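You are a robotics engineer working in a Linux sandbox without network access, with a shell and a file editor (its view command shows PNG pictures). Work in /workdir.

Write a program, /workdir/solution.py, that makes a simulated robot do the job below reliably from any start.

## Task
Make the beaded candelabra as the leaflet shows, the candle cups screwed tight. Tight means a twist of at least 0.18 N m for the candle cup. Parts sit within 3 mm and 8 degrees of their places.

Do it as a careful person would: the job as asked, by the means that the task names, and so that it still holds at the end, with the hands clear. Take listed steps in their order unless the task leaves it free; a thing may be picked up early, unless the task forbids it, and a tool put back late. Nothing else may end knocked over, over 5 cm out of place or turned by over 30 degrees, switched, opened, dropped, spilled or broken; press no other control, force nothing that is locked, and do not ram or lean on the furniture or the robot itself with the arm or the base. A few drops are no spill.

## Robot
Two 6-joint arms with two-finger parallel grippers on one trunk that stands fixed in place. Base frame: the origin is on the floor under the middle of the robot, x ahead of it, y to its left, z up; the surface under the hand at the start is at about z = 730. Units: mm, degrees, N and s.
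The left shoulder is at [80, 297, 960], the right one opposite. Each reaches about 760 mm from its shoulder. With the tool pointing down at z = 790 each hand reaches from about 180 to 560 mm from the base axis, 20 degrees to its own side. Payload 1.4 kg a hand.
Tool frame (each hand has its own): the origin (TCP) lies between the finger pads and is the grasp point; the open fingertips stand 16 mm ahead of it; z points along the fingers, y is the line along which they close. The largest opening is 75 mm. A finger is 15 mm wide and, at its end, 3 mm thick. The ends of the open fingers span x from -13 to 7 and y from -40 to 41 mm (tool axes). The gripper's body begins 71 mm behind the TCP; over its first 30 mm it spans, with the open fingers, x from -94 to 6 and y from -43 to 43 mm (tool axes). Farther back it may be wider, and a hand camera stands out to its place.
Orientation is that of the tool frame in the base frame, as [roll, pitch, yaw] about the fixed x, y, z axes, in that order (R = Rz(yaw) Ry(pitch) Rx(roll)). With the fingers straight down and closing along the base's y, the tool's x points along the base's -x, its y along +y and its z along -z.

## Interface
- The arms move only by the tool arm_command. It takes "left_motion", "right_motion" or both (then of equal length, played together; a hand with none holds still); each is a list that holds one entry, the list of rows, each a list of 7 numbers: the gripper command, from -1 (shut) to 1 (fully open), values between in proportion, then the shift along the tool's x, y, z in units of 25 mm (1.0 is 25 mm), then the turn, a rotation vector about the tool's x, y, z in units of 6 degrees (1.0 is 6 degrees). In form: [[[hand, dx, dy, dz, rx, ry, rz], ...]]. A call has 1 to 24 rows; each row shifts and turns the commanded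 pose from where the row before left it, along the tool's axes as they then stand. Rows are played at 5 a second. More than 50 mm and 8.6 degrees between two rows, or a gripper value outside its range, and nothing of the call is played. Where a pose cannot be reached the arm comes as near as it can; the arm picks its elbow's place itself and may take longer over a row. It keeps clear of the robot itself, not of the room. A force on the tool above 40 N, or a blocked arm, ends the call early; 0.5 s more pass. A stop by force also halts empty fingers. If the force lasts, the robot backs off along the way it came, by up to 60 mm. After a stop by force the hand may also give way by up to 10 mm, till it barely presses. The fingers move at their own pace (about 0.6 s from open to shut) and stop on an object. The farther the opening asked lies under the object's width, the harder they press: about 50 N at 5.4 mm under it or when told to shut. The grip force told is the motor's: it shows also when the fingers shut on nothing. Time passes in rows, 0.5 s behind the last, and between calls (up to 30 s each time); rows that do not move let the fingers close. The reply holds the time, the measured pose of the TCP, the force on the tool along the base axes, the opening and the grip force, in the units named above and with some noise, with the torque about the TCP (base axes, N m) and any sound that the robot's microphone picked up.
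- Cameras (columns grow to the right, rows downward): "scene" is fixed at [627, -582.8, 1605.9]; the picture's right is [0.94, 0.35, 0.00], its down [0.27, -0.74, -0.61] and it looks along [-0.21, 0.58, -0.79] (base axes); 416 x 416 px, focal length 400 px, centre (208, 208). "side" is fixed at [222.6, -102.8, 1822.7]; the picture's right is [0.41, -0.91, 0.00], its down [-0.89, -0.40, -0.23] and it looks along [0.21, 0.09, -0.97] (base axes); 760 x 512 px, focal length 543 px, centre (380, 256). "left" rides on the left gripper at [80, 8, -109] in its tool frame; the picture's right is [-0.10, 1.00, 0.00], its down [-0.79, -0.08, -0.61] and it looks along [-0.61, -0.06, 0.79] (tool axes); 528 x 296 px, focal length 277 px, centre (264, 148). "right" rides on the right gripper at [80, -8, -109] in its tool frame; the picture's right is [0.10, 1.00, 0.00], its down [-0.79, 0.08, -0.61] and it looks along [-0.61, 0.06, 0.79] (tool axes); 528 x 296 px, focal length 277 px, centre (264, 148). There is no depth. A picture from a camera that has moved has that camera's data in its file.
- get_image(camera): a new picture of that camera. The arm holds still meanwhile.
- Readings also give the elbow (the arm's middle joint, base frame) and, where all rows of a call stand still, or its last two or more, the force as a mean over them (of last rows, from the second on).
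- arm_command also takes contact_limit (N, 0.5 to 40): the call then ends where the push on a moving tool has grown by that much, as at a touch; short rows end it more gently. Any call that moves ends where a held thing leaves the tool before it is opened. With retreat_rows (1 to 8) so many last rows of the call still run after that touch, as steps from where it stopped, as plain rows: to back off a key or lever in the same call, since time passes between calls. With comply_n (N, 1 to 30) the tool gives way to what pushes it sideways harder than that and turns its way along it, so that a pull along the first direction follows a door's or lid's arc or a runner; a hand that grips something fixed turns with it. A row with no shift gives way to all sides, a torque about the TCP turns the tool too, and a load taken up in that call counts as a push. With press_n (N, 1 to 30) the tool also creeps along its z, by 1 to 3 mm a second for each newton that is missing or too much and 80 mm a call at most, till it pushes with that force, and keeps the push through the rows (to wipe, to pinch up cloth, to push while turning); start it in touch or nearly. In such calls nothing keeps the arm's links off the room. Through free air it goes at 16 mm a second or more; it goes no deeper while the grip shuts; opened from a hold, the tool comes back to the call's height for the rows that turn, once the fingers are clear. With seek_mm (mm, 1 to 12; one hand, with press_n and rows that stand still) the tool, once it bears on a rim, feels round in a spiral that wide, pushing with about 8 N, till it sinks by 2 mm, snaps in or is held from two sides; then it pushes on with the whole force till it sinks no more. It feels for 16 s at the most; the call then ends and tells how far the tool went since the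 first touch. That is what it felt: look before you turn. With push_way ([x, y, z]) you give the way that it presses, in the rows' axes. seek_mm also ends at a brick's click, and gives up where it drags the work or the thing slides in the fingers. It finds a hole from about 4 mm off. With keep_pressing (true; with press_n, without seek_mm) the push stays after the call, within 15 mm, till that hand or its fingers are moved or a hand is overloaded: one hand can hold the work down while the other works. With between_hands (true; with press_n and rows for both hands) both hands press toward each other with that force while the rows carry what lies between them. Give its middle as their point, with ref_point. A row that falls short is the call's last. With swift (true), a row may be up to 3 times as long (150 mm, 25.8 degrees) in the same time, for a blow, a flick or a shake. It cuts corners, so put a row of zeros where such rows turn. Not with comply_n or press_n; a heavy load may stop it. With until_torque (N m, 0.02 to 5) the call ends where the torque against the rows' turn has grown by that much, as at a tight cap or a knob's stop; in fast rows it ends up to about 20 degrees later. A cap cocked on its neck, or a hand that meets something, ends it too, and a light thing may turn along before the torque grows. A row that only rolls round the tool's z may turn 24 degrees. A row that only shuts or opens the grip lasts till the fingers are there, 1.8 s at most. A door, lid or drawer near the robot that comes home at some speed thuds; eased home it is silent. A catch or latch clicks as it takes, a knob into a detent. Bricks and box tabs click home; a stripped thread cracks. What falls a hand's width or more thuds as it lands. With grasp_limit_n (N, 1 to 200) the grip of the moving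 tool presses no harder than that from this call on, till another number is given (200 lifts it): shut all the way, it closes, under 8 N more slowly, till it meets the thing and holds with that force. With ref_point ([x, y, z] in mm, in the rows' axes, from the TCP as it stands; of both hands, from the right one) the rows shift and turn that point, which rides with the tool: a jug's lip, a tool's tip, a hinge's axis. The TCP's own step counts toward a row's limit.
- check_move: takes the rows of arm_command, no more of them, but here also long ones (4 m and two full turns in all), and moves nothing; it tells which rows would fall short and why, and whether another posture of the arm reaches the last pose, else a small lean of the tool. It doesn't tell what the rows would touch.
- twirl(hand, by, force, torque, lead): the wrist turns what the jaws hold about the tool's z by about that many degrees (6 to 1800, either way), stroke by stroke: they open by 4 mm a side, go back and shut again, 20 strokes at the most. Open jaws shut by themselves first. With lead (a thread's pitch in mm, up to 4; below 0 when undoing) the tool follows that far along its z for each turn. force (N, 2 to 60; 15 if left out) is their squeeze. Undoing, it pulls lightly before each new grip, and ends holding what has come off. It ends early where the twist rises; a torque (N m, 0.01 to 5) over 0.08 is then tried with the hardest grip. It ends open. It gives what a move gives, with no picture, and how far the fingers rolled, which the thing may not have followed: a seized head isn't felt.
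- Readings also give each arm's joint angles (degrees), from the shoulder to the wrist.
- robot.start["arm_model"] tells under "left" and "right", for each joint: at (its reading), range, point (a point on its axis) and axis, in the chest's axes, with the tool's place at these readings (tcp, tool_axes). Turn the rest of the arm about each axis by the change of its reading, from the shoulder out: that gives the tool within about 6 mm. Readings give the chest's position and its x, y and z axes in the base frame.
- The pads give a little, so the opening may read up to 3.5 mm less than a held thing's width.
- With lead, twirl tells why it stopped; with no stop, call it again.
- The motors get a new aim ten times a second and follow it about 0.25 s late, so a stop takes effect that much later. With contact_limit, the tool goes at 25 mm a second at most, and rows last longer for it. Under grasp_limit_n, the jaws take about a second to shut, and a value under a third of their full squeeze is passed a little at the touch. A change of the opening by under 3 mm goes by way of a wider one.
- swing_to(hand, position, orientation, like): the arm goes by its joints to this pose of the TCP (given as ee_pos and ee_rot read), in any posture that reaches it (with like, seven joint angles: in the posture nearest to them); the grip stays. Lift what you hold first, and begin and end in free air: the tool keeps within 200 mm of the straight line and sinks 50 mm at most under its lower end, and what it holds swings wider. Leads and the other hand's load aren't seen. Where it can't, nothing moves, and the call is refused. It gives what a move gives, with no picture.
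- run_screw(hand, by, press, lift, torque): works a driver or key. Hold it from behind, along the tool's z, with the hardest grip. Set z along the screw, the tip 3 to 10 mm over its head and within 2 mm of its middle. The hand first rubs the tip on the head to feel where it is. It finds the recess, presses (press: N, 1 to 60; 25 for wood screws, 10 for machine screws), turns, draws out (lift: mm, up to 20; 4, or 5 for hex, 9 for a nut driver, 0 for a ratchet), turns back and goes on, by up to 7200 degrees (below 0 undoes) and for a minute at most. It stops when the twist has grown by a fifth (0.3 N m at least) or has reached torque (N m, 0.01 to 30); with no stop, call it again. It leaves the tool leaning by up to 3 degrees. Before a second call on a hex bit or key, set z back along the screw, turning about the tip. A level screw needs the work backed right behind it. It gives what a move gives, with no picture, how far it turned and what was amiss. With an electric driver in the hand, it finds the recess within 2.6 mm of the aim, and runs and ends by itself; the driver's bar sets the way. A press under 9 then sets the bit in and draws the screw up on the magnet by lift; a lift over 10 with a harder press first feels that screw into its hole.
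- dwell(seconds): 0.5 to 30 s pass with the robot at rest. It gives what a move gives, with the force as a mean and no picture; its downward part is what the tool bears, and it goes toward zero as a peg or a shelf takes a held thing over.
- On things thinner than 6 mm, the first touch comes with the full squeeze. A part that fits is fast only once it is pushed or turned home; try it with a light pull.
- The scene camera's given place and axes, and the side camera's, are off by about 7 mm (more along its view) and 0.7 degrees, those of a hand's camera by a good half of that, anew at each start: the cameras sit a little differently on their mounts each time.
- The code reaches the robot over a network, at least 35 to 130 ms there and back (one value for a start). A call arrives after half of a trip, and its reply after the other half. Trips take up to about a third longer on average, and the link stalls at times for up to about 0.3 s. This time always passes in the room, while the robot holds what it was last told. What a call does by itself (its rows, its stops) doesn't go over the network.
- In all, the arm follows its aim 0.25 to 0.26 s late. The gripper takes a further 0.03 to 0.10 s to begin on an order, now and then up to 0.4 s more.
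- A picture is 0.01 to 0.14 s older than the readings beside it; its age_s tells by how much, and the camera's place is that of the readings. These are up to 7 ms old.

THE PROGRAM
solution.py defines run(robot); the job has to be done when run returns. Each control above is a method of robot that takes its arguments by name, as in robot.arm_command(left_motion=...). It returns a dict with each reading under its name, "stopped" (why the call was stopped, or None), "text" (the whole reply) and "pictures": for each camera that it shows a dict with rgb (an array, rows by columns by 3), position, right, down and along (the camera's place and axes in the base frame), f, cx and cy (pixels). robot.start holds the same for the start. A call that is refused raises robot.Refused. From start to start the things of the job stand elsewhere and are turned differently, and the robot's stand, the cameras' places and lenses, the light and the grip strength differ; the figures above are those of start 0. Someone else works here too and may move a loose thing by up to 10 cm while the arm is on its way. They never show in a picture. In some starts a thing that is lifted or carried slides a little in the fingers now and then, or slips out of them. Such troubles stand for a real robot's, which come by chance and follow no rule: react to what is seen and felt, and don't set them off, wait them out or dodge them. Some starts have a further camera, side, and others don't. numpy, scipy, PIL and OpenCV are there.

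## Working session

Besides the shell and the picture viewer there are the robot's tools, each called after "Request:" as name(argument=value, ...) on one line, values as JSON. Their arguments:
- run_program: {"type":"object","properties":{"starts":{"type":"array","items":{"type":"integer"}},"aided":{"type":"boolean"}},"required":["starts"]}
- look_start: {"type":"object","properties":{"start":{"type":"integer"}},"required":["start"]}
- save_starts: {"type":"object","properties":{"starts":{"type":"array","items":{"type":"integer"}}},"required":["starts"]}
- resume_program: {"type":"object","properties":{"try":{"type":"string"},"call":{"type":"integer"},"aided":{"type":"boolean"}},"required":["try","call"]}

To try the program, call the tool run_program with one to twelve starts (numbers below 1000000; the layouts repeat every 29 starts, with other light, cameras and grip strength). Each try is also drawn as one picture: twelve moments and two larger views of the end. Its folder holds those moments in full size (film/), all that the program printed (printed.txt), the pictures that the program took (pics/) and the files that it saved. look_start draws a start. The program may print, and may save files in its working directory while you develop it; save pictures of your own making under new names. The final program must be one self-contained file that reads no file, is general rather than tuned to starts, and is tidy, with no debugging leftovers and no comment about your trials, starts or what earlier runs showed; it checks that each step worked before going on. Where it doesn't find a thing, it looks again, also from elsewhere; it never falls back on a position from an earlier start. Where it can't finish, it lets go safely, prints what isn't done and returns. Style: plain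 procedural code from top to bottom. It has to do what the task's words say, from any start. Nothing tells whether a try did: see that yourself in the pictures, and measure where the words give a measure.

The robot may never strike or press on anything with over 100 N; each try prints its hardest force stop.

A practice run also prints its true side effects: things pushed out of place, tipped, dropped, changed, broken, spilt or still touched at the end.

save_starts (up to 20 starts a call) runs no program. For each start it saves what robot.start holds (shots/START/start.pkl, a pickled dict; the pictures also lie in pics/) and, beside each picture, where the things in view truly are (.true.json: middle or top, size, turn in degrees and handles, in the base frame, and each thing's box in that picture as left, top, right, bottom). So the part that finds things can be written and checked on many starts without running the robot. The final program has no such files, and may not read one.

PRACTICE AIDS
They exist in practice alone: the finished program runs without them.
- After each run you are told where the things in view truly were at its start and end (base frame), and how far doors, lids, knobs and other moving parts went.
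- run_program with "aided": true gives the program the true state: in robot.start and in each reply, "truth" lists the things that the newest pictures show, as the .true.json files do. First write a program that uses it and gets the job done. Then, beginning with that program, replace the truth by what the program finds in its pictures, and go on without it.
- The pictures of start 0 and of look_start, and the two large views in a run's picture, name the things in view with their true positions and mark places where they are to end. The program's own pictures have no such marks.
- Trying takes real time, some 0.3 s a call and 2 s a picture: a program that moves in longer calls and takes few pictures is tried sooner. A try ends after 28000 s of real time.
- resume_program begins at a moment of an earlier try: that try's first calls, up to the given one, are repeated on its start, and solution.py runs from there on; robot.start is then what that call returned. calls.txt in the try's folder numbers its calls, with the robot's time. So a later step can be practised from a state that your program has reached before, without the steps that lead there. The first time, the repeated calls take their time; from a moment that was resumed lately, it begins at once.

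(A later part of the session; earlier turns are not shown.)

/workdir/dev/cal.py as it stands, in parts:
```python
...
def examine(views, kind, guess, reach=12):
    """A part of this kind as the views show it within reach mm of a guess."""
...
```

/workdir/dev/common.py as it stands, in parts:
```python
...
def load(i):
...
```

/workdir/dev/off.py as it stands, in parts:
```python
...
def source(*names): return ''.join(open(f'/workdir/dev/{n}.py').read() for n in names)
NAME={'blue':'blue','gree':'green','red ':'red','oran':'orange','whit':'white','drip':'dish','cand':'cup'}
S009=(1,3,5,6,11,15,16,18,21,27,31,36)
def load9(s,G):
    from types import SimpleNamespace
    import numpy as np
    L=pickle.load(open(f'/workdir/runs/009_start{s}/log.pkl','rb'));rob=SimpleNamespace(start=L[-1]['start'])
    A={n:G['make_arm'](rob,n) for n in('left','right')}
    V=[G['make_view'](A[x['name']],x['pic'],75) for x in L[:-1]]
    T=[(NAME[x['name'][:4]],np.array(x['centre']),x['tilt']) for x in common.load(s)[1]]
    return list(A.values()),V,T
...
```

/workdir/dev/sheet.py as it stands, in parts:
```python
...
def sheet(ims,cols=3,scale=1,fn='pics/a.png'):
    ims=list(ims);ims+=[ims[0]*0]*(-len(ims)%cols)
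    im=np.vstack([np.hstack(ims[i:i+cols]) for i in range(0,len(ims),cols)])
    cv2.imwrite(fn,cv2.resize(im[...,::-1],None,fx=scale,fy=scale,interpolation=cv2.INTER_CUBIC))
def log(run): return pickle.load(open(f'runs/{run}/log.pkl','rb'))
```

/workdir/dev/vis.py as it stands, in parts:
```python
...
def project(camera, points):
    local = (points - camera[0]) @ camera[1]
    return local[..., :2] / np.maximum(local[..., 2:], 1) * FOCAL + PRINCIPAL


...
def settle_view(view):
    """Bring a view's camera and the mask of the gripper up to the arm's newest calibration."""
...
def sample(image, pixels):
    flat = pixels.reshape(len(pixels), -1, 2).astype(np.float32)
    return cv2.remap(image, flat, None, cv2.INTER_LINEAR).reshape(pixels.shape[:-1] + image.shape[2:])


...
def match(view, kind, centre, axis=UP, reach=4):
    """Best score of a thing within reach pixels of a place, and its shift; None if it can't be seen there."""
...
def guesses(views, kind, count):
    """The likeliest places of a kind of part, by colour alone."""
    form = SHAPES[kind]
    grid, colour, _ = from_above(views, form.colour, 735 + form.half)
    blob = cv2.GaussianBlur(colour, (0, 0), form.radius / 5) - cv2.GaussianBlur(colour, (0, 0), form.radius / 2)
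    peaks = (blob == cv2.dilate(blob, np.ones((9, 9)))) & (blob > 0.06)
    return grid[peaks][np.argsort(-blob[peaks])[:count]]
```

```bash
cd /workdir; cat dev/xlib.py dev/e1.py dev/e2.py dev/e3.py dev/off.py dev/sheet.py dev/t2.py dev/common.py; cat solution.py | tail -40; ls runs/009_start5 runs/007_start9 runs/008_start10
```

```text
import pickle
np.set_printoptions(precision=1,suppress=True,linewidth=200)
LOG=[];OUT=[]
def say(*a):
    OUT.append(' '.join(str(x) for x in a));open('out.txt','w').write('\n'.join(OUT)+'\n')
def st(arm,tag='',stop=None):
    r=arm.reply;p,R=pose_now(arm);n=arm.name
    say(tag,'p',p,'aim-p',pose_aimed(arm)[0]-p,'F',r[n+'_wrist_force'],'M',r[n+'_moment'],'w',r[n+'_width'],'t',r['time'],(stop or '').replace('the commanded pose','CP').replace('the force on the tool changed by as much as was asked','CONTACT').replace("now lies on the row's line, as far along as the tool got",'line')[15:],[l for l in r['text'].split('\n') if not l.startswith(('left','right','time','chest','stopped'))] or '')
def pic(arm,tag,other=None):
    r=arm.robot.get_image(camera=arm.name);p=r['pictures'][arm.name]
    LOG.append(dict(tag=tag,name=arm.name,rgb=p['rgb'],q=joints_now(arm),cam=camera_pose(arm,joints_now(arm),arm.errors),tool=pose_now(arm),truth=r.get('truth'),w=arm.reply[arm.name+'_width'],other=other and pose_now(other)))
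    return r.get('truth')
def save(): pickle.dump(LOG,open('log.pkl','wb'))
def setup(robot):
    k=KNOWN[round(robot.start['left_ee_pos'][1])];A=[make_arm(robot,n) for n in('left','right')]
    for a in A: a.errors=np.array(k[a.name])
    return A,k['start']
def head(arm,p): return np.degrees(np.arctan2(p[1]-arm.shoulder[1],p[0]-60))
def goto(arm,p,R,**k):
    q=joints_for(arm,np.array(p,float),R)
    if q is None: say('UNREACHABLE',p);return 'no'
    return swing(arm,q,**k)
def nearest(T,p,name=''):
    T=[x for x in T if x['name'].startswith(name)]
    return min(T,key=lambda x:np.linalg.norm(np.array(x['centre'])-p)) if T else None
Y0={9:45.,10:-5.3,13:45.5,22:95.3,34:-55.4}
BLUE={9:(456,288,749.5),10:(535,243,749.5),13:(351,144,740.5),22:(535,378,749.5),34:(421,57,749.5)}
def run(robot):
    (L,Rr),s=setup(robot)
    try: body(robot,L,Rr,s)
    finally: save()
def body(robot,L,Rr,s):
    if s in(9,34):
        for t,r,w in ((0,400,0),(15,450,0),(30,500,0),(30,500,75),(45,560,0),(55,600,0),(65,640,0)):
            az=-15;p=np.array([60+r*np.cos(np.radians(az)),-300+r*np.sin(np.radians(az)),800])
            if s==34: p=np.array([60+r*np.cos(np.radians(15)),300+r*np.sin(np.radians(15)),800]);az=15
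            a=Rr if s==9 else L
            a.grip=w/37.5-1
            goto(a,p,attitude(az,t));line(a,p-[0,0,(35 if t<50 else 5)],rest=1)
            z=line(a,p-[0,0,70],pace=2,contact_limit=6);st(a,f'touch t{t} w{w}',z)
            line(a,p)
        goto(a,[300,300*a.side,950],attitude(0,0));set_grip(a,75)
    B=np.array(BLUE[s],float);rod=np.array([530,Y0[s]+78,833.])
    t=30;R=attitude(head(L,B),t);g=B+R[:,2]*-7
    goto(L,np.r_[g[:2],930],R);line(L,g+[0,0,50],rest=1);T=pic(L,'hover');x=nearest(T,B,'blue');B=np.array(x['centre']);say(x);g=B-7*R[:,2]+[0,0,1]
    set_grip(L,50);z=line(L,g,pace=10,rest=2);st(L,'at',z);pic(L,'at')
    set_grip(L,0,4);st(L,'shut');T=pic(L,'shut');say(nearest(T,B,'blue'))
    line(L,g+[0,0,60],rest=1);T=pic(L,'lifted');st(L,'lifted');p,R=pose_now(L);x=nearest(T,p,'blue');say(x,R.T@(x['centre']-p))
    line(L,np.r_[g[:2],900])
    ob=np.array([500,rod[1]-200,905]);goto(Rr,[400,-250,960],attitude(40,20));goto(Rr,ob,attitude(80,25))
    R=attitude(head(L,rod),t);top=rod+[0,0,10.5+10]-7*R[:,2]
    goto(L,top+[0,0,30],R)
    f=np.array([*R[:2,2],0]);f/=np.linalg.norm(f);l=np.cross(UP,f)
    E=[]
    for k in range(3):
        line(L,top+[0,0,8-4*k]+0.33*(k-1)*(f+l),rest=2);T=pic(L,'above');p,R_=pose_now(L);x=nearest(T,p,'blue');E.append(R_.T@(x['centre']-p))
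    pic(Rr,'obs',L);E=np.mean(E,0);say('in hand',E,x)
    top=rod+[0,0,10.5+6]-R@E
    for df,dl in((0,0),(1.5,0),(-1.5,0),(3,0),(-3,0),(0,1.5),(0,-1.5),(0,3),(0,-3)):
        p=top+df*f+dl*l;line(L,p+[0,0,8],R);line(L,p,R,rest=1)
        z=line(L,p-[0,0,20],pace=2,contact_limit=8);st(L,f'try {df} {dl} down {(p-pose_now(L)[0])[2]:.1f}',z)
        T=pic(L,'tried');x=nearest(T,p,'blue');say('   ',x['centre']-rod,x['tilt'])
        q=pose_now(L)[0];line(L,np.r_[q[:2],p[2]],pace=5)
    for df,dl in((3.5,0),(-3.5,0),(0,4)):
        p=top+df*f+dl*l;line(L,p+[0,0,8],R);line(L,p-[0,0,3],R,rest=1)
        z=play(L,[L.aim]*3,press_n=8,seek_mm=5,push_way=[float(v) for v in -L.aim[1][2]]);st(L,f'seek {df} {dl} down {(p-pose_now(L)[0])[2]:.1f}',z)
        T=pic(L,'sought');x=nearest(T,p,'blue');say('   ',x['centre']-rod,x['tilt'])
        if dl==0: q=pose_now(L)[0];line(L,np.r_[q[:2],p[2]],pace=5)
    set_grip(L,45,3);T=pic(L,'released');x=nearest(T,p,'blue');say('   ',x)
    line(L,pose_now(L)[0]+[0,0,90]);pic(L,'end');pic(Rr,'end',L)
CUP={9:(617,-67,757),10:(458,-264,757),22:(425,-134,757),34:(397,-414,748)}
def run(robot):
    (L,Rr),s=setup(robot)
    try: body(robot,Rr,L,s)
    finally: save()
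def body(robot,A,O,s):
    B=np.array(CUP[s],float);rod=np.array([529.7,Y0[s]-78,833.])
    t=30;R=attitude(head(A,B),t);g=B+[0,0,8]-3*R[:,2]
    goto(A,np.r_[g[:2],930],R) and goto(A,np.r_[g[:2],860],R);line(A,g+[0,0,50],rest=1);T=pic(A,'hover');x=nearest(T,B,'cand');B=np.array(x['centre']);g=B+[0,0,8]-3*R[:,2]
    set_grip(A,50);z=line(A,g,pace=10,rest=2);pic(A,'at')
    set_grip(A,0,4);st(A,'shut');pic(A,'shut')
    line(A,g+[0,0,90],rest=1)
    goto(O,[400,250,960],attitude(-40,20));goto(O,[480,rod[1]+260,925],attitude(-70,20))
    h0=head(A,rod);R=attitude(h0,t);top=rod+[0,0,26+10]-3*R[:,2]
    goto(A,top+[0,0,30],R)
    f=np.array([*R[:2,2],0]);f/=np.linalg.norm(f);l=np.cross(UP,f)
    E=[]
    for k in range(3):
        line(A,top+[0,0,8-4*k]+0.33*(k-1)*(f+l),rest=2);T=pic(A,'above');p,R_=pose_now(A);x=nearest(T,p,'cand');E.append(R_.T@(x['centre']-p))
    pic(O,'obs',A);E=np.mean(E,0);say('in hand',E,x)
    top=rod+[0,0,18+6]-R@E
    for df,dl in((3,0),(-3,0),(0,3),(1.5,0),(-1.5,0),(0,0)):
        p=top+df*f+dl*l;line(A,p+[0,0,8],R);line(A,p,R,rest=1)
        z=line(A,p-[0,0,24],pace=2,contact_limit=8);st(A,f'try {df} {dl} down {(p-pose_now(A)[0])[2]:.1f}',z)
        T=pic(A,'tried');x=nearest(T,p,'cand');say('   ',x['centre']-rod,x['tilt'])
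        if df or dl: q=pose_now(A)[0];line(A,np.r_[q[:2],p[2]],pace=5);st(A,'up')
    pic(O,'obs',A)
    def arc(h1,dz=0,**k):
        p,R=pose_aimed(A);a=np.degrees(np.arctan2(R[1,2],R[0,2]));c=p+R@E;n=int(abs(h1-a)/7)+1;path=[]
        for i in range(1,n+1):
            Ri=attitude(a+(h1-a)*i/n,t);q=joints_for(A,np.r_[rod[:2],c[2]+dz*i/n]-Ri@E,Ri)
            if q is None: say('arc short',i,n);break
            path.append(forward(A,q))
        return play(A,path+path[-1:]*2,**k)
    def rep(tag,z):
        st(A,tag,z);T=pic(A,tag);x=nearest(T,rod,'cand');say('   ',x['centre']-rod,'yaw',x['yaw'],'tilt',x['tilt'],{k:v for k,v in x.items() if k not in('centre','yaw','tilt','name','size','foot_top_z')})
    z=arc(h0-45,-3,until_torque=0.25);rep('first',z)
    for k in range(22):
        set_grip(A,38,2);z=arc(h0+45,0.5 if k else 3);set_grip(A,0,3)
        z=arc(h0-45,-1,until_torque=0.25);rep(f'stroke {k}',z)
        if z and k>1: break
    set_grip(A,45,3);rep('released',None)
    line(A,pose_now(A)[0]+[0,0,70]);pic(A,'end');pic(O,'end',A)
def run(robot):
    A=[make_arm(robot,n) for n in('left','right')];t=time.time()
    for a in A: swing(a,station(a,*PARKED))
    for a in A:
        for s in SURVEY:
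            z=swing(a,station(a,*s));z and say(s,z)
            p=robot.get_image(camera=a.name)['pictures'][a.name];LOG.append(dict(name=a.name,pic=p,read=reading(a.reply,a.name)))
        swing(a,station(a,*PARKED))
    LOG.append(dict(start=robot.start));save()
import time
import sys;sys.path.insert(0,'dev')
import pickle,time,os,common
def source(*names): return ''.join(open(f'/workdir/dev/{n}.py').read() for n in names)
NAME={'blue':'blue','gree':'green','red ':'red','oran':'orange','whit':'white','drip':'dish','cand':'cup'}
S009=(1,3,5,6,11,15,16,18,21,27,31,36)
def load9(s,G):
    from types import SimpleNamespace
    import numpy as np
    L=pickle.load(open(f'/workdir/runs/009_start{s}/log.pkl','rb'));rob=SimpleNamespace(start=L[-1]['start'])
    A={n:G['make_arm'](rob,n) for n in('left','right')}
    V=[G['make_view'](A[x['name']],x['pic'],75) for x in L[:-1]]
    T=[(NAME[x['name'][:4]],np.array(x['centre']),x['tilt']) for x in common.load(s)[1]]
    return list(A.values()),V,T
def draw(G,view,items,im=None):
    import cv2,numpy as np
    im=view.rgb.copy() if im is None else im;k=im.shape[1]/528
    for kind,c,*ax in items:
        if (c-view.camera[0])@view.camera[1][:,2]<60: continue
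        for (P,W),col in zip(G['outline'](view.camera,kind,c,*ax),((255,0,255),(0,255,255))):
            for u in (G['project'](view.camera,P)+.5)*k-.5:
                if (abs(u)<3000).all(): cv2.circle(im,(int(round(u[0]*8)),int(round(u[1]*8))),int(3*k),col,-1,cv2.LINE_AA,3)
    return im
import pickle,cv2,numpy as np,sys
def sheet(ims,cols=3,scale=1,fn='pics/a.png'):
    ims=list(ims);ims+=[ims[0]*0]*(-len(ims)%cols)
    im=np.vstack([np.hstack(ims[i:i+cols]) for i in range(0,len(ims),cols)])
    cv2.imwrite(fn,cv2.resize(im[...,::-1],None,fx=scale,fy=scale,interpolation=cv2.INTER_CUBIC))
def log(run): return pickle.load(open(f'runs/{run}/log.pkl','rb'))
from off import *
exec(source('arm','mov','vis','cal'))
np.set_printoptions(precision=1,suppress=True,linewidth=200)
from multiprocessing import Pool
def one(s):
    t=time.time();A,V,T=load9(s,globals())
    base,parts=calibrate(A,V)
    E=[];miss=[];used=set()
    for k,P,tilt in T:
        c=[p for p in parts if p.kind==k and np.linalg.norm(p.centre-P)<15]
        if c: E.append(c[0].centre-P);used.add(id(c[0]))
        else: miss.append((k,P,tilt))
    res=[np.abs(project(x.view.camera,p.centre)-x.pixel).mean() for p in parts for x in p.sightings]
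    pickle.dump(([a.errors for a in A],base,[(p.kind,p.centre) for p in parts],[a.tips for a in A]),open(f'runs/009_start{s}/cal.pkl','wb'))
    return f"{s} {time.time()-t:.0f}s base {base} n {len(parts)} res {np.mean(res):.2f}/{len(res)} err {np.mean(E,0)} {np.std(E,0)} low {[(p.kind,round(float(p.score),2)) for p in parts[-2:]]} miss {miss} extra {[(p.kind,p.centre.round(),round(float(p.score),2)) for p in parts if id(p) not in used and p.kind!='cup']} mp {A[0].errors[20:23]} {A[1].errors[20:23]}"
for r in Pool(2).map(one,S009): print(r)
import json,pickle,numpy as np,cv2
def load(i):
    s=pickle.load(open(f'/workdir/shots/{i}/start.pkl','rb'))
    t={}
    for c in ['scene','side','left','right']:
        try:
            for x in json.load(open(f'/workdir/shots/{i}/pics/000_{c}.true.json'))['things']:
                t[(x['name'],tuple(x['centre']))]=x
        except FileNotFoundError: pass
    return s,list(t.values())
def station(arm, swing_angle, reach, height, heading, tilt):
    p = about(2, swing_angle * arm.side) @ [reach, 0, height] + arm.shoulder * [1, 1, 0]
    return joints_for(arm, p, attitude(heading * arm.side, tilt))

import pickle
np.set_printoptions(precision=1,suppress=True,linewidth=200)
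LOG=[];OUT=[]
def say(*a):
    OUT.append(' '.join(str(x) for x in a));open('out.txt','w').write('\n'.join(OUT)+'\n')
def st(arm,tag='',stop=None):
    r=arm.reply;p,R=pose_now(arm);n=arm.name
    say(tag,'p',p,'aim-p',pose_aimed(arm)[0]-p,'F',r[n+'_wrist_force'],'M',r[n+'_moment'],'w',r[n+'_width'],'t',r['time'],(stop or '').replace('the commanded pose','CP').replace('the force on the tool changed by as much as was asked','CONTACT').replace("now lies on the row's line, as far along as the tool got",'line')[15:],[l for l in r['text'].split('\n') if not l.startswith(('left','right','time','chest','stopped'))] or '')
def pic(arm,tag,other=None):
    r=arm.robot.get_image(camera=arm.name);p=r['pictures'][arm.name]
    LOG.append(dict(tag=tag,name=arm.name,rgb=p['rgb'],q=joints_now(arm),cam=camera_pose(arm,joints_now(arm),arm.errors),tool=pose_now(arm),truth=r.get('truth'),w=arm.reply[arm.name+'_width'],other=other and pose_now(other)))
    return r.get('truth')
def save(): pickle.dump(LOG,open('log.pkl','wb'))
def setup(robot):
    k=KNOWN[round(robot.start['left_ee_pos'][1])];A=[make_arm(robot,n) for n in('left','right')]
    for a in A: a.errors=np.array(k[a.name])
    return A,k['start']
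def head(arm,p): return np.degrees(np.arctan2(p[1]-arm.shoulder[1],p[0]-60))
def goto(arm,p,R,**k):
    q=joints_for(arm,np.array(p,float),R)
    if q is None: say('UNREACHABLE',p);return 'no'
    return swing(arm,q,**k)
def nearest(T,p,name=''):
    T=[x for x in T if x['name'].startswith(name)]
    return min(T,key=lambda x:np.linalg.norm(np.array(x['centre'])-p)) if T else None
Y0={9:45.,10:-5.3,13:45.5,22:95.3,34:-55.4}
def run(robot):
    A=[make_arm(robot,n) for n in('left','right')];t=time.time()
    for a in A: swing(a,station(a,*PARKED))
    for a in A:
        for s in SURVEY:
            z=swing(a,station(a,*s));z and say(s,z)
            p=robot.get_image(camera=a.name)['pictures'][a.name];LOG.append(dict(name=a.name,pic=p,read=reading(a.reply,a.name)))
        swing(a,station(a,*PARKED))
    LOG.append(dict(start=robot.start));save()
import time
runs/007_start9:
calls.txt
film
film.png
log.pkl
out.txt
pics
printed.txt
solution.py

runs/008_start10:
calls.txt
film
film.png
log.pkl
out.txt
pics
printed.txt
solution.py

runs/009_start5:
cal.pkl
calls.txt
film
film.png
log.pkl
pics
printed.txt
solution.py
```

View /workdir/start0/pics/000_scene.png

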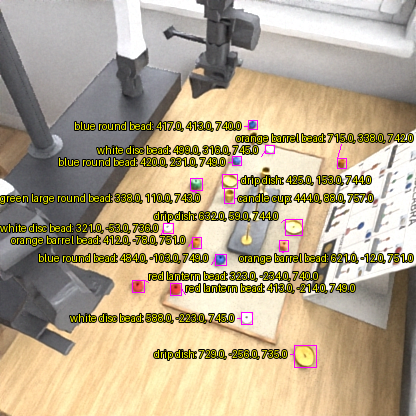

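View /workdir/start0/pics/000_side.png

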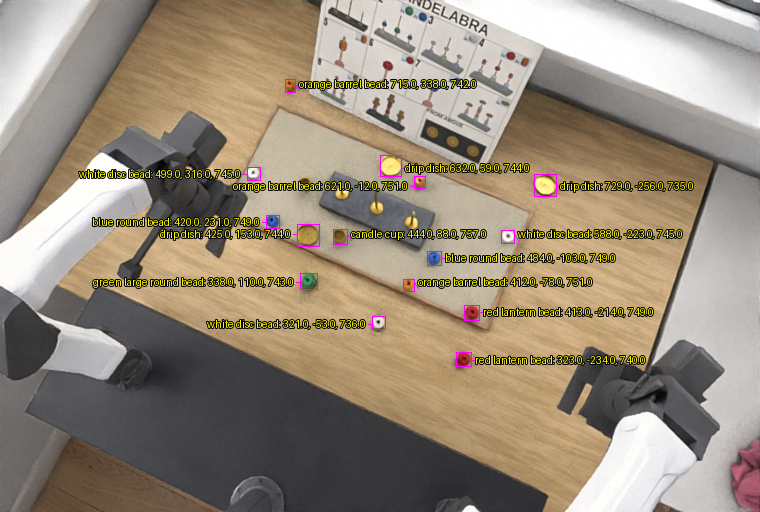

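```bash
cd /workdir; cut -c1-230 runs/007_start9/out.txt | tail -38; echo; cut -c1-220 runs/008_start10/out.txt | (head -20; echo ...; tail -10)
```

```text
touch t15 w0 p [ 495.4 -415.8  747. ] aim-p [0. 0. 0.] F [-0.6, 0.7, 1.4] M [0.02, 0.06, -0.01] w 0.0 t 13.6 stopped in row 12 (right hand): the force on the tool changed by as much as was asked; the commanded pose now lies on the
touch t30 w0 p [ 542.2 -428.8  746.8] aim-p [0. 0. 0.] F [-0.1, 0.4, 1.6] M [0.03, 0.03, 0.02] w 0.0 t 20.1 stopped in row 13 (right hand): the force on the tool changed by as much as was asked; the commanded pose now lies on the 
touch t30 w75 p [ 542.5 -429.9  746.6] aim-p [0. 0. 0.] F [-0.5, 0.9, 2.0] M [0.01, 0.06, -0.07] w 74.4 t 26.3 stopped in row 12 (right hand): the force on the tool changed by as much as was asked; the commanded pose now lies on t
touch t45 w0 p [ 600.9 -446.3  745.3] aim-p [0. 0. 0.] F [-1.7, 0.4, 3.0] M [0.03, -0.02, 0.0] w 0.0 t 33.4 stopped in row 13 (right hand): the force on the tool changed by as much as was asked; the commanded pose now lies on the 
touch t55 w0 p [ 641.  -453.7  743.1] aim-p [0. 0. 0.] F [-1.8, 0.2, 2.6] M [0.0, 0.03, 0.02] w 0.0 t 43.6 stopped in row 6 (right hand): the force on the tool changed by as much as was asked; the commanded pose now lies on the ro
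touch t65 w0 p [ 677.2 -465.5  770.4] aim-p [0. 0. 0.] F [0.1, 0.4, 2.4] M [0.11, 0.41, -0.04] w 0.0 t 50.3 stopped in row 15 (right hand): the force on the tool changed by as much as was asked; the commanded pose now lies on the 
{'name': 'blue round bead', 'centre': [456.0, 288.0, 749.0], 'size': [28.0, 26.0, 21.0], 'yaw': -56.0, 'tilt': 0, 'foot_top_z': [739.0, 760.0]}
at p [452.9 287.4 756.9] aim-p [-0.3  0.7 -0.8] F [0.0, 0.7, 1.4] M [-0.01, -0.01, 0.02] w 49.9 t 63.1  ["left joints allow a turn about the tool's z of: [120.0, -120.0]"]
shut p [453.1 287.4 756.5] aim-p [-0.6  0.7 -0.5] F [0.1, 0.4, 3.8] M [0.04, 0.01, 0.02] w 26.0 t 64.9  ["left joints allow a turn about the tool's z of: [120.0, -120.0]"]
{'name': 'blue round bead', 'centre': [456.0, 288.0, 750.0], 'size': [28.0, 26.0, 21.0], 'yaw': -56.0, 'tilt': 0, 'foot_top_z': [739.0, 760.0]}
lifted p [451.3 287.5 815. ] aim-p [1.2 0.6 1. ] F [0.7, 0.4, -1.1] M [0.01, 0.01, 0.03] w 26.0 t 66.6  ["left joints allow a turn about the tool's z of: [120.0, -120.0]"]
{'name': 'blue round bead', 'centre': [454.0, 288.0, 808.0], 'size': [28.0, 26.0, 21.0], 'yaw': -56.0, 'tilt': 0, 'foot_top_z': [797.0, 818.0]} [1.2 0.6 7.4]
in hand [1.2 1.  6.7] {'name': 'blue round bead', 'centre': [529.0, 123.0, 853.0], 'size': [28.0, 26.0, 21.0], 'yaw': -75.0, 'tilt': 0, 'foot_top_z': [842.0, 863.0]}
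try 0 0 down 20.0 p [526.9 122.1 835.9] aim-p [0.6 0.8 0. ] F [-2.6, 0.6, 0.9] M [0.02, 0.02, 0.01] w 26.0 t 81.8  ["left joints allow a turn about the tool's z of: [120.0, -120.0]"]
    [ 0.  0. -4.] 0
try 1.5 0 down 9.1 p [527.9 121.3 846.8] aim-p [0. 0. 0.] F [0.1, 0.8, 1.9] M [-0.01, 0.05, 0.01] w 26.0 t 87.5 stopped in row 8 (left hand): the force on the tool changed by as much as was asked; the commanded pose now lies on th
    [1. 0. 7.] 0
try -1.5 0 down 20.0 p [527.  123.4 835.9] aim-p [-0.9 -0.  -0. ] F [-2.8, 1.4, 0.4] M [0.02, 0.0, 0.04] w 26.0 t 93.2  ["left joints allow a turn about the tool's z of: [120.0, -120.0]"]
    [ 0.  1. -4.] 1
try 3 0 down 7.5 p [530.7 121.7 848.4] aim-p [0. 0. 0.] F [-0.8, 0.3, 0.9] M [-0.01, 0.05, 0.0] w 26.0 t 98.4 stopped in row 6 (left hand): the force on the tool changed by as much as was asked; the commanded pose now lies on the 
    [ 3. -1.  9.] 0
try -3 0 down 7.0 p [524.5 124.1 848.9] aim-p [0. 0. 0.] F [-3.4, 2.0, -0.2] M [0.0, -0.04, 0.01] w 26.0 t 103.1 stopped in row 7 (left hand): the force on the tool changed by as much as was asked; the commanded pose now lies on t
    [-3.  2.  9.] 0
try 0 1.5 down 20.1 p [527.7 123.9 835.8] aim-p [0.3 0.4 0.1] F [0.2, -1.4, 1.6] M [0.0, 0.03, 0.04] w 26.0 t 108.6  ["left joints allow a turn about the tool's z of: [120.0, -120.0]"]
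    [ 0.  1. -4.] 0
try 0 -1.5 down 20.3 p [526.7 122.3 835.6] aim-p [ 0.3 -0.8  0.3] F [-0.5, -0.8, 0.7] M [-0.01, 0.04, -0.01] w 26.0 t 114.6  ["left joints allow a turn about the tool's z of: [120.0, -120.0]"]
    [ 0.  1. -4.] 0
try 0 3 down 7.3 p [527.8 125.3 848.6] aim-p [0. 0. 0.] F [1.0, -0.4, 2.1] M [0.01, 0.04, 0.01] w 26.0 t 120.0 stopped in row 7 (left hand): the force on the tool changed by as much as was asked; the commanded pose now lies on the
    [1. 3. 9.] 0
try 0 -3 down 20.2 p [526.8 120.9 835.7] aim-p [-0.4 -0.8  0.2] F [0.1, -0.4, 0.2] M [0.01, 0.06, 0.02] w 26.0 t 125.4  ["left joints allow a turn about the tool's z of: [120.0, -120.0]"]
    [ 0.  0. -4.] 0
seek 3.5 0 down 8.8 p [528.4 118.3 847.1] aim-p [0. 0. 0.] F [3.5, 0.5, 5.9] M [0.05, -0.02, 0.04] w 26.0 t 146.2  ["left joints allow a turn about the tool's z of: [120.0, -110.0]", 'the left tool went since the first touch: [-0.
    [ 4. -1.  9.] 5
seek -3.5 0 down 81.2 p [494.7 124.7 774.7] aim-p [0. 0. 0.] F [1.7, -0.3, 8.3] M [0.18, -0.04, 0.0] w 26.0 t 170.0  ["left joints allow a turn about the tool's z of: [120.0, -120.0]", 'the left tool went since the first touch: [0
    [-31.   4. -64.] 2
seek 0 4 down 76.7 p [512.  130.2 779.2] aim-p [0. 0. 0.] F [-0.5, 0.0, 1.2] M [0.05, 0.04, 0.03] w 26.0 t 182.3 stopped in row 3 (left hand): it sank and bears again, or is held from two sides; the commanded pose is now the measu
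    [-16.   8. -61.] 5
    {'name': 'blue round bead', 'centre': [511.0, 132.0, 770.0], 'size': [28.0, 26.0, 21.0], 'yaw': -75.0, 'tilt': 12, 'foot_top_z': [756.0, 784.0]}

shut p [ 455.5 -263.8  768.4] aim-p [ 1.  -0.4 -0.8] F [-0.6, -0.4, -0.2] M [0.02, 0.01, -0.02] w 26.6 t 8.6  
in hand [ 3.  -0.2 10.1] {'name': 'candle cup', 'centre': [530.0, -84.0, 862.0], 'size': [28.0, 27.0, 36.0], 'yaw': -172.0, 'tilt': 0, 'foot_top_z': [844.0, 880.0]}
try 3 0 down 9.8 p [528.  -83.6 857.5] aim-p [2.1 0.6 0. ] F [1.6, 0.3, 0.3] M [-0.05, 0.04, 0.01] w 26.6 t 23.5 8 (right hand): CONTACT; CP line 
    [ 1.3  0.3 15. ] 0
up p [527.4 -84.2 865.1] aim-p [0.6 0.6 2.1] F [-0.4, 0.3, -1.5] M [0.02, -0.03, 0.02] w 26.6 t 24.7  
try -3 0 down 8.1 p [523.  -85.9 859.2] aim-p [1.7 0.4 0. ] F [-3.1, -0.2, 0.5] M [0.0, 0.0, -0.03] w 26.6 t 28.6 8 (right hand): CONTACT; CP line 
    [-3.7 -1.7 16. ] 0
up p [521.2 -86.4 864.3] aim-p [1.8 0.6 3. ] F [-0.6, 1.2, -1.1] M [0.04, 0.0, -0.02] w 26.6 t 29.6  
try 0 3 down 7.8 p [524.3 -82.  859.5] aim-p [ 1.9  0.6 -0. ] F [1.2, 0.5, -0.5] M [0.0, 0.02, 0.04] w 26.6 t 33.3 7 (right hand): CONTACT; CP line 
    [-2.7  1.3 16. ] 0
up p [522.4 -82.8 864.2] aim-p [1.9 0.8 3.1] F [2.2, 1.1, -0.7] M [-0.01, -0.02, -0.02] w 26.6 t 34.4  
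try 1.5 0 down 14.8 p [527.5 -84.7 852.5] aim-p [1.3 1.2 0. ] F [-5.7, -1.7, -0.3] M [-0.03, 0.0, -0.03] w 26.6 t 38.9 11 (right hand): CONTACT; CP line 
    [ 0.3  0.3 10. ] 0
up p [526.3 -85.4 864.5] aim-p [1.2 0.7 2.8] F [-0.1, -0.4, -1.7] M [0.02, -0.04, 0.03] w 26.6 t 40.2  
try -1.5 0 down 8.2 p [523.2 -85.5 859. ] aim-p [2.9 0.7 0. ] F [-2.0, -1.5, 0.5] M [0.0, 0.01, -0.02] w 26.6 t 44.1 8 (right hand): CONTACT; CP line 
    [-3.7 -0.7 16. ] 0
up p [521.7 -86.6 865.4] aim-p [1.6 1.1 1.9] F [1.0, 1.7, -0.1] M [0.04, -0.01, -0.01] w 26.6 t 45.1  
try 0 0 down 14.4 p [526.  -84.8 852.9] aim-p [1.5 0.7 0. ] F [-0.7, 0.3, 0.3] M [-0.07, -0.19, -0.04] w 26.6 t 49.9 12 (right hand): CONTACT; CP line 
    [-1.7  0.3 10. ] 0
first p [525.9 -83.3 852. ] aim-p [ 1.5  1.  -2.1] F [-2.9, -0.6, 2.6] M [-0.14, -0.05, 0.02] w 26.6 t 52.4  
...
```

```bash
cd /workdir; cat > dev/far.py <<'E'
from off import *
import numpy as np
for s in range(29):
    T=common.load(s)[1]
    o=[]
    for x in T:
        P=np.array(x['centre']);r=min(np.hypot(P[0]-60,P[1]-y) for y in(300,-300))
        if r>655 or r<240: o.append(f"{NAME[x['name'][:4]]}({P[0]:.0f},{P[1]:.0f},{P[2]:.0f}) r{r:.0f}")
    print(s,len(T),*o)
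E
python3 dev/far.py; tail -5 runs/008_start10/calls.txt | cut -c1-300
```

```text
0 16 orange(715,338,742) r656 dish(729,-256,735) r670
1 16
2 16
3 16 orange(794,-199,742) r741
4 16
5 16 white(743,210,736) r689
6 16 dish(754,298,735) r694 blue(730,-281,740) r670
7 16
8 16
9 16
10 16 orange(736,-308,742) r676
11 16 dish(740,293,735) r680
12 16 dish(723,-273,735) r664
13 16
14 16
15 16 cup(726,-152,748) r682
16 16 white(738,-247,736) r680 orange(765,302,742) r705
17 16 cup(676,-41,757) r668
18 16
19 16
20 16 dish(711,-401,735) r659
21 16 blue(687,-32,749) r682 white(668,24,745) r668
22 16 orange(735,337,742) r676
23 16
24 16 cup(722,-229,748) r666
25 16
26 16 orange(692,507,742) r665 red(660,-37,749) r655
27 16
28 16
132 210.5 s arm_command
133 210.6 s get_image
134 212.0 s arm_command
135 212.0 s get_image
136 212.1 s get_image
```

```bash
cd /workdir; cut -c1-200 runs/008_start10/out.txt | tail -12; cut -c1-200 runs/008_start34/out.txt | tail -8; cat runs/008_start10/printed.txt | tail; cat dev/reach.py | head -40
```

```text
stroke 11 p [526.  -83.1 846.6] aim-p [ 1.5  0.8 -0.2] F [-1.0, -0.9, 0.7] M [-0.28, 0.13, 0.01] w 25.8 t 170.3  
    [-1.7  0.3  7. ] yaw 156.0 tilt 0 {}
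stroke 12 p [525.9 -83.  846.6] aim-p [ 1.6  0.7 -0.7] F [-0.9, -0.3, 1.3] M [-0.21, 0.15, 0.05] w 26.6 t 180.1  
    [-1.7  0.3  6. ] yaw 67.0 tilt 0 {}
stroke 13 p [526.2 -83.  845.4] aim-p [1.3 0.7 0. ] F [-1.7, -1.5, 1.8] M [-0.04, 0.01, 0.07] w 25.8 t 189.9  
    [-1.7  0.3  6. ] yaw -22.0 tilt 0 {}
stroke 14 p [525.9 -83.  844.9] aim-p [ 1.6  0.7 -0. ] F [-1.1, 0.4, 0.6] M [-0.22, 0.3, 0.03] w 26.6 t 199.6  
    [-1.7  0.3  6. ] yaw -111.0 tilt 0 {}
stroke 15 p [525.2 -83.  844.4] aim-p [0. 0. 0.] F [2.1, 0.2, 2.3] M [0.01, 0.08, -0.07] w 25.8 t 209.1 10 (right hand): the torque grew by the amount asked; CP is now the measured one 
    [-1.7  0.3  6. ] yaw -173.0 tilt 0 {}
released p [525.4 -83.6 843.7] aim-p [-0.2  0.6  0.7] F [1.0, 0.6, -0.3] M [-0.01, 0.0, -0.01] w 44.8 t 210.5  
    [-1.7  0.3  6. ] yaw -173.0 tilt 0 {}
stroke 19 p [ 527.2 -130.7  849.6] aim-p [ 2.3 -2.9 -1.1] F [-1.6, 0.0, 0.4] M [-0.01, 0.05, 0.03] w 0.0 t 255.5  
    [ 13.3 -11.6 -62. ] yaw 57.0 tilt 90 {}
stroke 20 p [ 527.6 -131.   849.5] aim-p [ 1.9 -2.6 -1.5] F [-1.0, -2.3, -0.2] M [0.04, 0.01, 0.01] w 0.0 t 265.5  
    [ 13.3 -11.6 -62. ] yaw 57.0 tilt 90 {}
stroke 21 p [ 527.7 -130.5  849.1] aim-p [ 1.8 -3.2 -1.6] F [-2.8, -1.1, 0.3] M [0.0, -0.01, -0.02] w 0.0 t 275.6  
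    [ 13.3 -11.6 -62. ] yaw 57.0 tilt 90 {}
released p [ 527.7 -130.8  848.9] aim-p [ 1.8 -2.8 -1.4] F [-0.6, -0.1, 0.2] M [-0.01, 0.03, -0.04] w 44.5 t 277.1  
    [ 13.3 -11.6 -62. ] yaw 57.0 tilt 90 {}
import numpy as np
from scipy.spatial.transform import Rotation as Rot
def rz(a): c,s=np.cos(a),np.sin(a);return np.array([[c,-s,0],[s,c,0],[0,0,1]])
def ry(a): c,s=np.cos(a),np.sin(a);return np.array([[c,0,s],[0,1,0],[-s,0,c]])
def ori(h,t): return rz(np.radians(h))@ry(-np.radians(t))@np.diag([-1.,1,-1])
def ik(p,R):
    # p relative to (j1 axis, shoulder height)
    w=p-R@np.array([44.,0,166.3])
    a1=np.arctan2(w[1],w[0]);r=np.hypot(w[0],w[1])
    M=rz(-a1)@R
    z=M[:,2];a5=np.arcsin(z[1]);pit=np.arctan2(-z[2],z[0])
    N=(ry(pit)@rz(a5)).T@M
    a6=np.arctan2(N[1,0],-N[2,0])
    u=r-20-74*np.cos(pit);v=w[2]+74*np.sin(pit)
    L1,L2=264,np.hypot(245,60);d=np.hypot(u,v)
    c=(d*d-L1*L1-L2*L2)/(2*L1*L2)
    if abs(c)>1: return None
    e=np.arccos(c);a2=np.arctan2(u,v)-np.arctan2(L2*np.sin(e),L1+L2*np.cos(e))
    a3=e+np.arctan2(60,245)
    a4=pit-(a2+a3-np.pi/2)
    return np.degrees([a1,a2,a3,a4,a5,a6]),d
def ok(p,R):
    s=ik(p,R)
    if s is None: return False
    q,d=s
    return d<510 and abs(q[3])<86 and abs(q[4])<85 and abs(q[5])<115 and q[1]<116
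if __name__=='__main__':
    print(ik(np.array([297.2-60,260.3-300,2]),ori(0,0)))
    print(ik(np.array([437.8-60,-40.6+300,878.7-960]),ori(80.1,29.5)))
    for z in (745,850,910):
        print('z',z,'rows tilt, cols heading offset')
        print('   ',[h for h in range(0,121,15)])
        for t in (-30,-15,0,10,20,25,30,35,40,45,50,55,60,70):
            print(t,[max([r for r in range(200,850,3) if ok(np.array([r,0,z-960.]),ori(h,t))],default=0) for h in range(0,121,15)])
```

```bash
cd /workdir; cat > dev/v1.py <<'E'
from sheet import *
L=log('007_start9');print([x['tag'] for x in L])
M=log('008_start10');print([x['tag'] for x in M])
pick=lambda L,t,k=0:[x for x in L if x['tag']==t][k]['rgb']
sheet([pick(L,'hover'),pick(L,'at'),pick(L,'shut'),pick(L,'above',2),pick(L,'tried'),pick(L,'end'),pick(M,'hover'),pick(M,'shut'),pick(M,'above',2),pick(M,'first'),pick(M,'released'),pick(M,'end')],3)
E
python3 dev/v1.py
```

```text
['hover', 'at', 'shut', 'lifted', 'above', 'above', 'above', 'obs', 'tried', 'tried', 'tried', 'tried', 'tried', 'tried', 'tried', 'tried', 'tried', 'sought', 'sought', 'sought', 'released', 'end', 'end']
['hover', 'at', 'shut', 'above', 'above', 'above', 'obs', 'tried', 'tried', 'tried', 'tried', 'tried', 'tried', 'obs', 'first', 'stroke 0', 'stroke 1', 'stroke 2', 'stroke 3', 'stroke 4', 'stroke 5', 'stroke 6', 'stroke 7', 'stroke 8', 'stroke 9', 'stroke 10', 'stroke 11', 'stroke 12', 'stroke 13', 'stroke 14', 'stroke 15', 'released', 'end', 'end']
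```

View /workdir/pics/a.png

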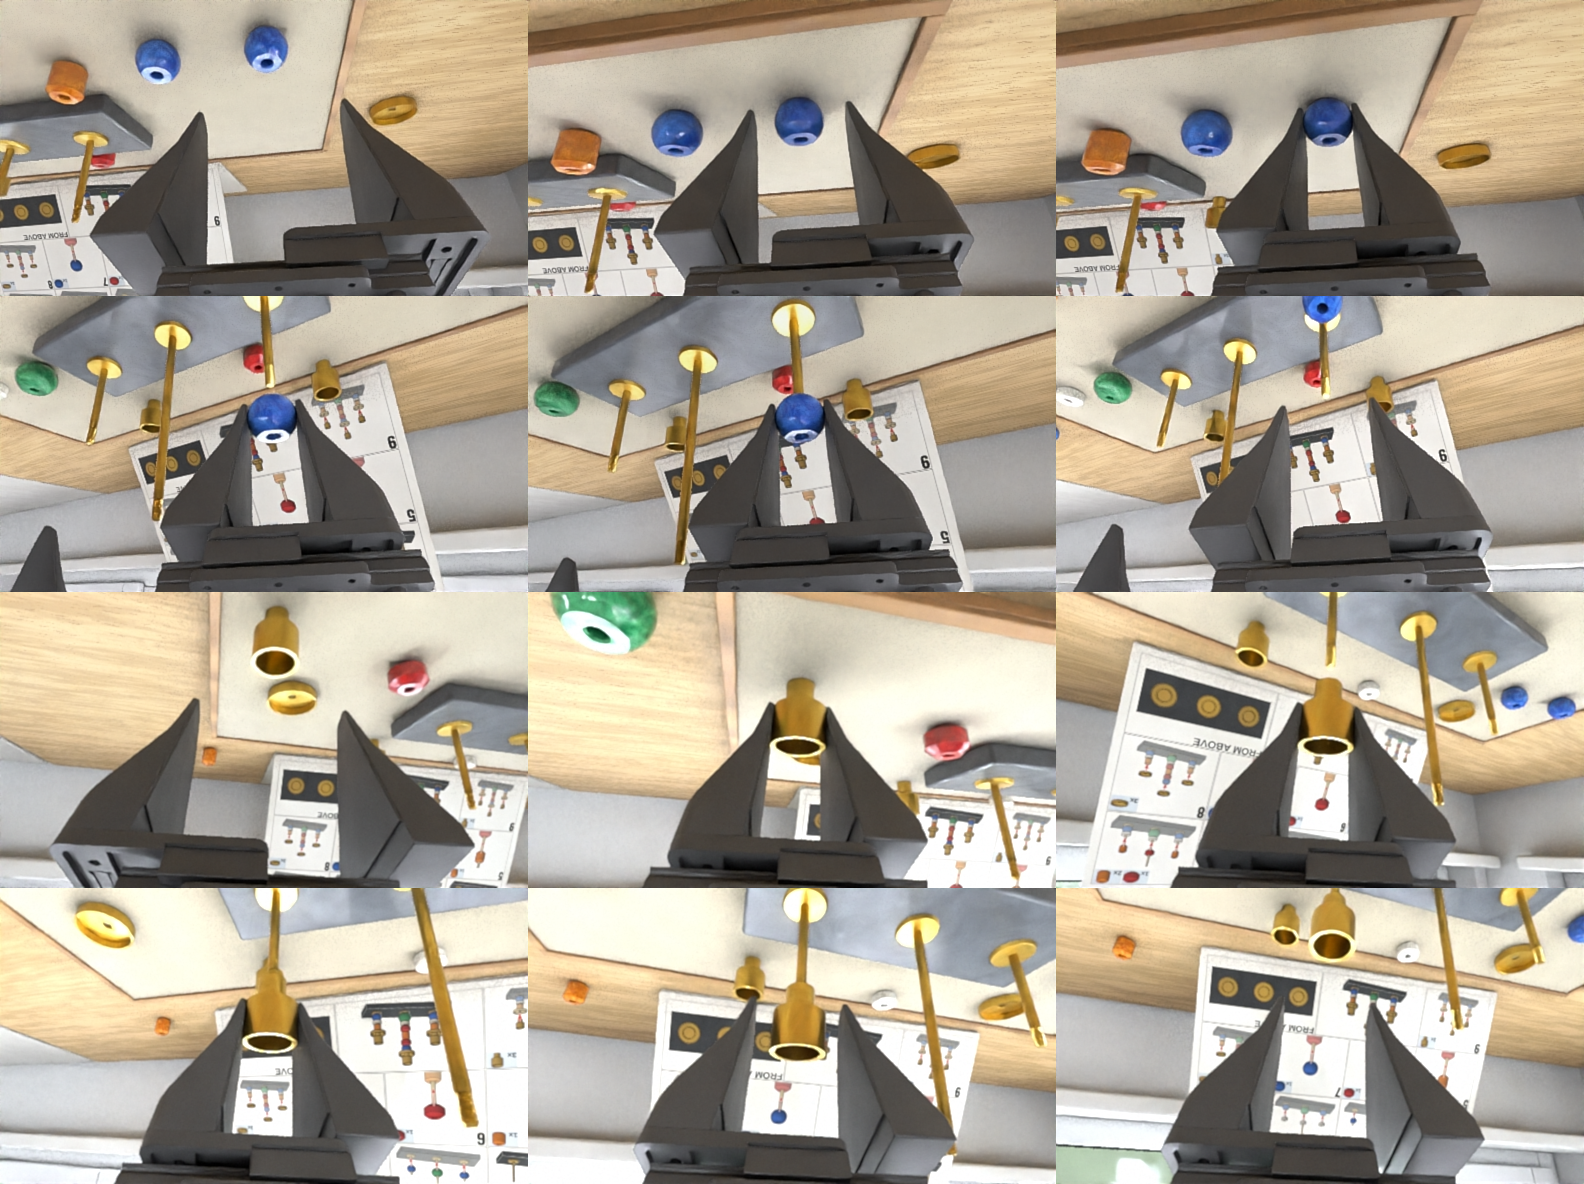

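```bash
cd /workdir; cat > dev/v2.py <<'E'
from off import *
exec(source('arm','mov','vis','cal'))
np.set_printoptions(precision=2,suppress=True,linewidth=200)
print({(round(common.load(s)[0]['pictures'][n]['f'],1),common.load(s)[0]['pictures'][n]['cx'],common.load(s)[0]['pictures'][n]['rgb'].shape) for s in range(40) for n in('left','right')})
from sheet import sheet
ims=[]
for s in S009:
    A,V,T=load9(s,globals());E,base,P,tips=pickle.load(open(f'runs/009_start{s}/cal.pkl','rb'))
    for a,e in zip(A,E): a.errors=e
    for v in V: settle_view(v)
    for k,C,_ in T:
        if k!='white': continue
        vs=[(np.linalg.norm(v.camera[0]-C),i) for i,v in enumerate(V) if match(v,'white',C,reach=0)]
        v=V[min(vs)[1]];u=project(v.camera,C).round().astype(int)
        ims.append(cv2.copyMakeBorder(v.rgb,40,40,40,40,0)[u[1]+10:u[1]+70,u[0]+10:u[0]+70])
        ring=CIRCLE*8+C+[0,0,6];out=CIRCLE*24+C-[0,0,6]
        p=examine(V,'white',C)
        print(s,C,len(vs),'in',np.median(sample(v.tone,project(v.camera,ring)[:,None])[:,0],0),'out',np.median(sample(v.tone,project(v.camera,out)[:,None])[:,0],0),'score %.2f'%p.score,p.centre-C,'guess',min(np.linalg.norm(guesses(V,'white',8)-C,axis=1)).round())
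sheet(ims,9,2.5)
E
python3 dev/v2.py
```

```text
{(277.0, 264.0, (296, 528, 3))}
1 [ 555. -276.  745.] 9 in [-0.07 -0.04  1.43] out [-0.03  0.03  1.24] score 0.75 [-0.48 -0.07  1.81] guess 9.0
1 [578. 161. 745.] 11 in [-0.03 -0.01  1.21] out [-0.01  0.06  1.05] score 0.84 [-1.17 -0.43  0.82] guess 6.0
1 [348.  70. 736.] 7 in [0.01 0.03 0.99] out [0.15 0.28 0.69] score 0.92 [-1.17  0.24  1.46] guess 6.0
3 [ 702. -277.  736.] 13 in [-0.04 -0.03  1.26] out [0.1  0.22 0.94] score 0.93 [ 0.63 -1.22  1.34] guess 6.0
3 [637.  99. 745.] 11 in [0.04 0.13 0.01] out [-0.01  0.05  0.94] score 0.78 [-0.08 -0.39 -0.54] guess 7.0
3 [440. 136. 745.] 13 in [-0.05 -0.05  1.23] out [-0.    0.08  1.01] score 0.95 [-0.59  0.08  1.61] guess 5.0
5 [ 598. -134.  745.] 11 in [-0.08 -0.05  1.26] out [-0.06 -0.04  0.82] score 0.53 [-2.05  1.49  3.45] guess 118.0
5 [743. 210. 736.] 13 in [0.03 0.05 0.98] out [0.13 0.25 0.76] score 0.87 [-1.54  1.4  -0.39] guess 9.0
5 [438. 138. 745.] 12 in [-0.04 -0.03  1.29] out [0.   0.08 1.08] score 0.93 [-0.35 -0.23  1.34] guess 4.0
6 [ 557. -321.  736.] 8 in [-0.03  0.    1.21] out [0.1  0.22 0.97] score 0.87 [ 0.02 -0.42  0.5 ] guess 5.0
6 [636.  44. 745.] 14 in [-0.05 -0.04  1.24] out [0.   0.   0.37] score 0.77 [0.19 1.   0.4 ] guess 354.0
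6 [344. 239. 736.] 6 in [-0.    0.01  1.05] out [0.1  0.26 0.9 ] score 1.02 [1.   2.91 1.57] guess 6.0
11 [ 536. -164.  745.] 14 in [-0.06 -0.09  1.31] out [-0.02  0.04  1.22] score 0.82 [-0.39 -0.05  0.02] guess 111.0
11 [425. 404. 736.] 6 in [-0.01 -0.01  1.15] out [0.07 0.23 0.93] score 0.98 [-0.94  1.61  0.9 ] guess 5.0
11 [446. -99. 745.] 12 in [-0.04 -0.06  1.25] out [0.   0.08 1.16] score 0.89 [-0.97  0.01  1.22] guess 5.0
15 [ 344. -204.  736.] 6 in [-0.    0.    1.18] out [0.13 0.25 0.89] score 0.96 [0.27 1.44 1.23] guess 5.0
15 [328. 272. 736.] 6 in [0.   0.07 0.97] out [0.14 0.27 0.72] score 0.71 [-0.65  1.27  1.63] guess 367.0
15 [440. 227. 745.] 10 in [-0.03  0.08  1.25] out [0.01 0.08 1.13] score 0.76 [-1.21  1.23  1.22] guess 262.0
16 [ 738. -247.  736.] 11 in [0.   0.03 1.05] out [0.12 0.25 0.81] score 0.85 [-3.24 -0.96  0.44] guess 8.0
16 [438. 245. 745.] 9 in [-0.05 -0.04  1.27] out [-0.    0.08  1.1 ] score 0.91 [-0.47 -0.46  1.32] guess 6.0
16 [574. 383. 736.] 7 in [-0.04 -0.01  1.29] out [0.1  0.21 0.99] score 0.95 [-1.17  0.78  1.02] guess 6.0
18 [321. -62. 736.] 6 in [-0.02 -0.02  1.19] out [0.12 0.23 0.92] score 1.04 [-0.32  0.01  1.24] guess 5.0
18 [416. 302. 745.] 6 in [-0.05 -0.03  1.37] out [-0.    0.08  1.21] score 1.00 [0.7  1.09 1.73] guess 7.0
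18 [442. 171. 745.] 11 in [-0.05 -0.03  1.37] out [-0.    0.08  1.19] score 0.93 [-0.19  1.44  2.28] guess 5.0
21 [ 488. -359.  736.] 8 in [-0.02 -0.01  1.18] out [0.   0.   0.39] score 0.99 [-0.13  0.32  1.19] guess 5.0
21 [668.  24. 745.] 14 in [-0.01  0.01  1.07] out [-0.01  0.03  0.84] score 0.64 [-1.78  2.1   0.19] guess 7.0
21 [498. 337. 736.] 7 in [-0.04 -0.02  1.34] out [0.08 0.21 1.11] score 0.90 [-1.65  1.45  0.8 ] guess 5.0
27 [ 631. -223.  745.] 10 in [-0.06 -0.05  1.3 ] out [0.   0.07 1.09] score 0.75 [ 0.6   0.81 -0.04] guess 10.0
27 [642.  38. 745.] 16 in [-0.03 -0.02  1.1 ] out [-0.    0.06  1.01] score 0.82 [-0.25  1.39 -0.16] guess 6.0
27 [ 427. -178.  745.] 9 in [-0.06 -0.05  1.28] out [0.   0.08 1.1 ] score 0.81 [-0.13  0.45  1.56] guess 6.0
31 [ 321. -224.  736.] 6 in [-0.03 -0.02  1.13] out [0.12 0.25 0.92] score 1.01 [-0.42 -0.33  2.25] guess 6.0
31 [474. 311. 736.] 6 in [-0.05 -0.03  1.29] out [0.07 0.2  1.1 ] score 0.90 [-0.04  2.1  -0.42] guess 6.0
31 [452. 202. 745.] 10 in [-0.05 -0.04  1.3 ] out [-0.    0.08  1.13] score 0.88 [-0.2   1.1   1.92] guess 6.0
36 [ 308. -232.  736.] 5 in [-0.01  0.01  1.25] out [0.14 0.26 0.92] score 1.03 [-2.61  0.18  3.24] guess 5.0
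36 [624. 320. 736.] 8 in [-0.01  0.    1.27] out [0.12 0.23 0.94] score 0.88 [ 0.4  -1.13 -0.27] guess 5.0
36 [427. 169. 745.] 11 in [-0.03 -0.03  1.26] out [0.   0.08 1.05] score 0.90 [-0.5   0.91  2.64] guess 5.0
```

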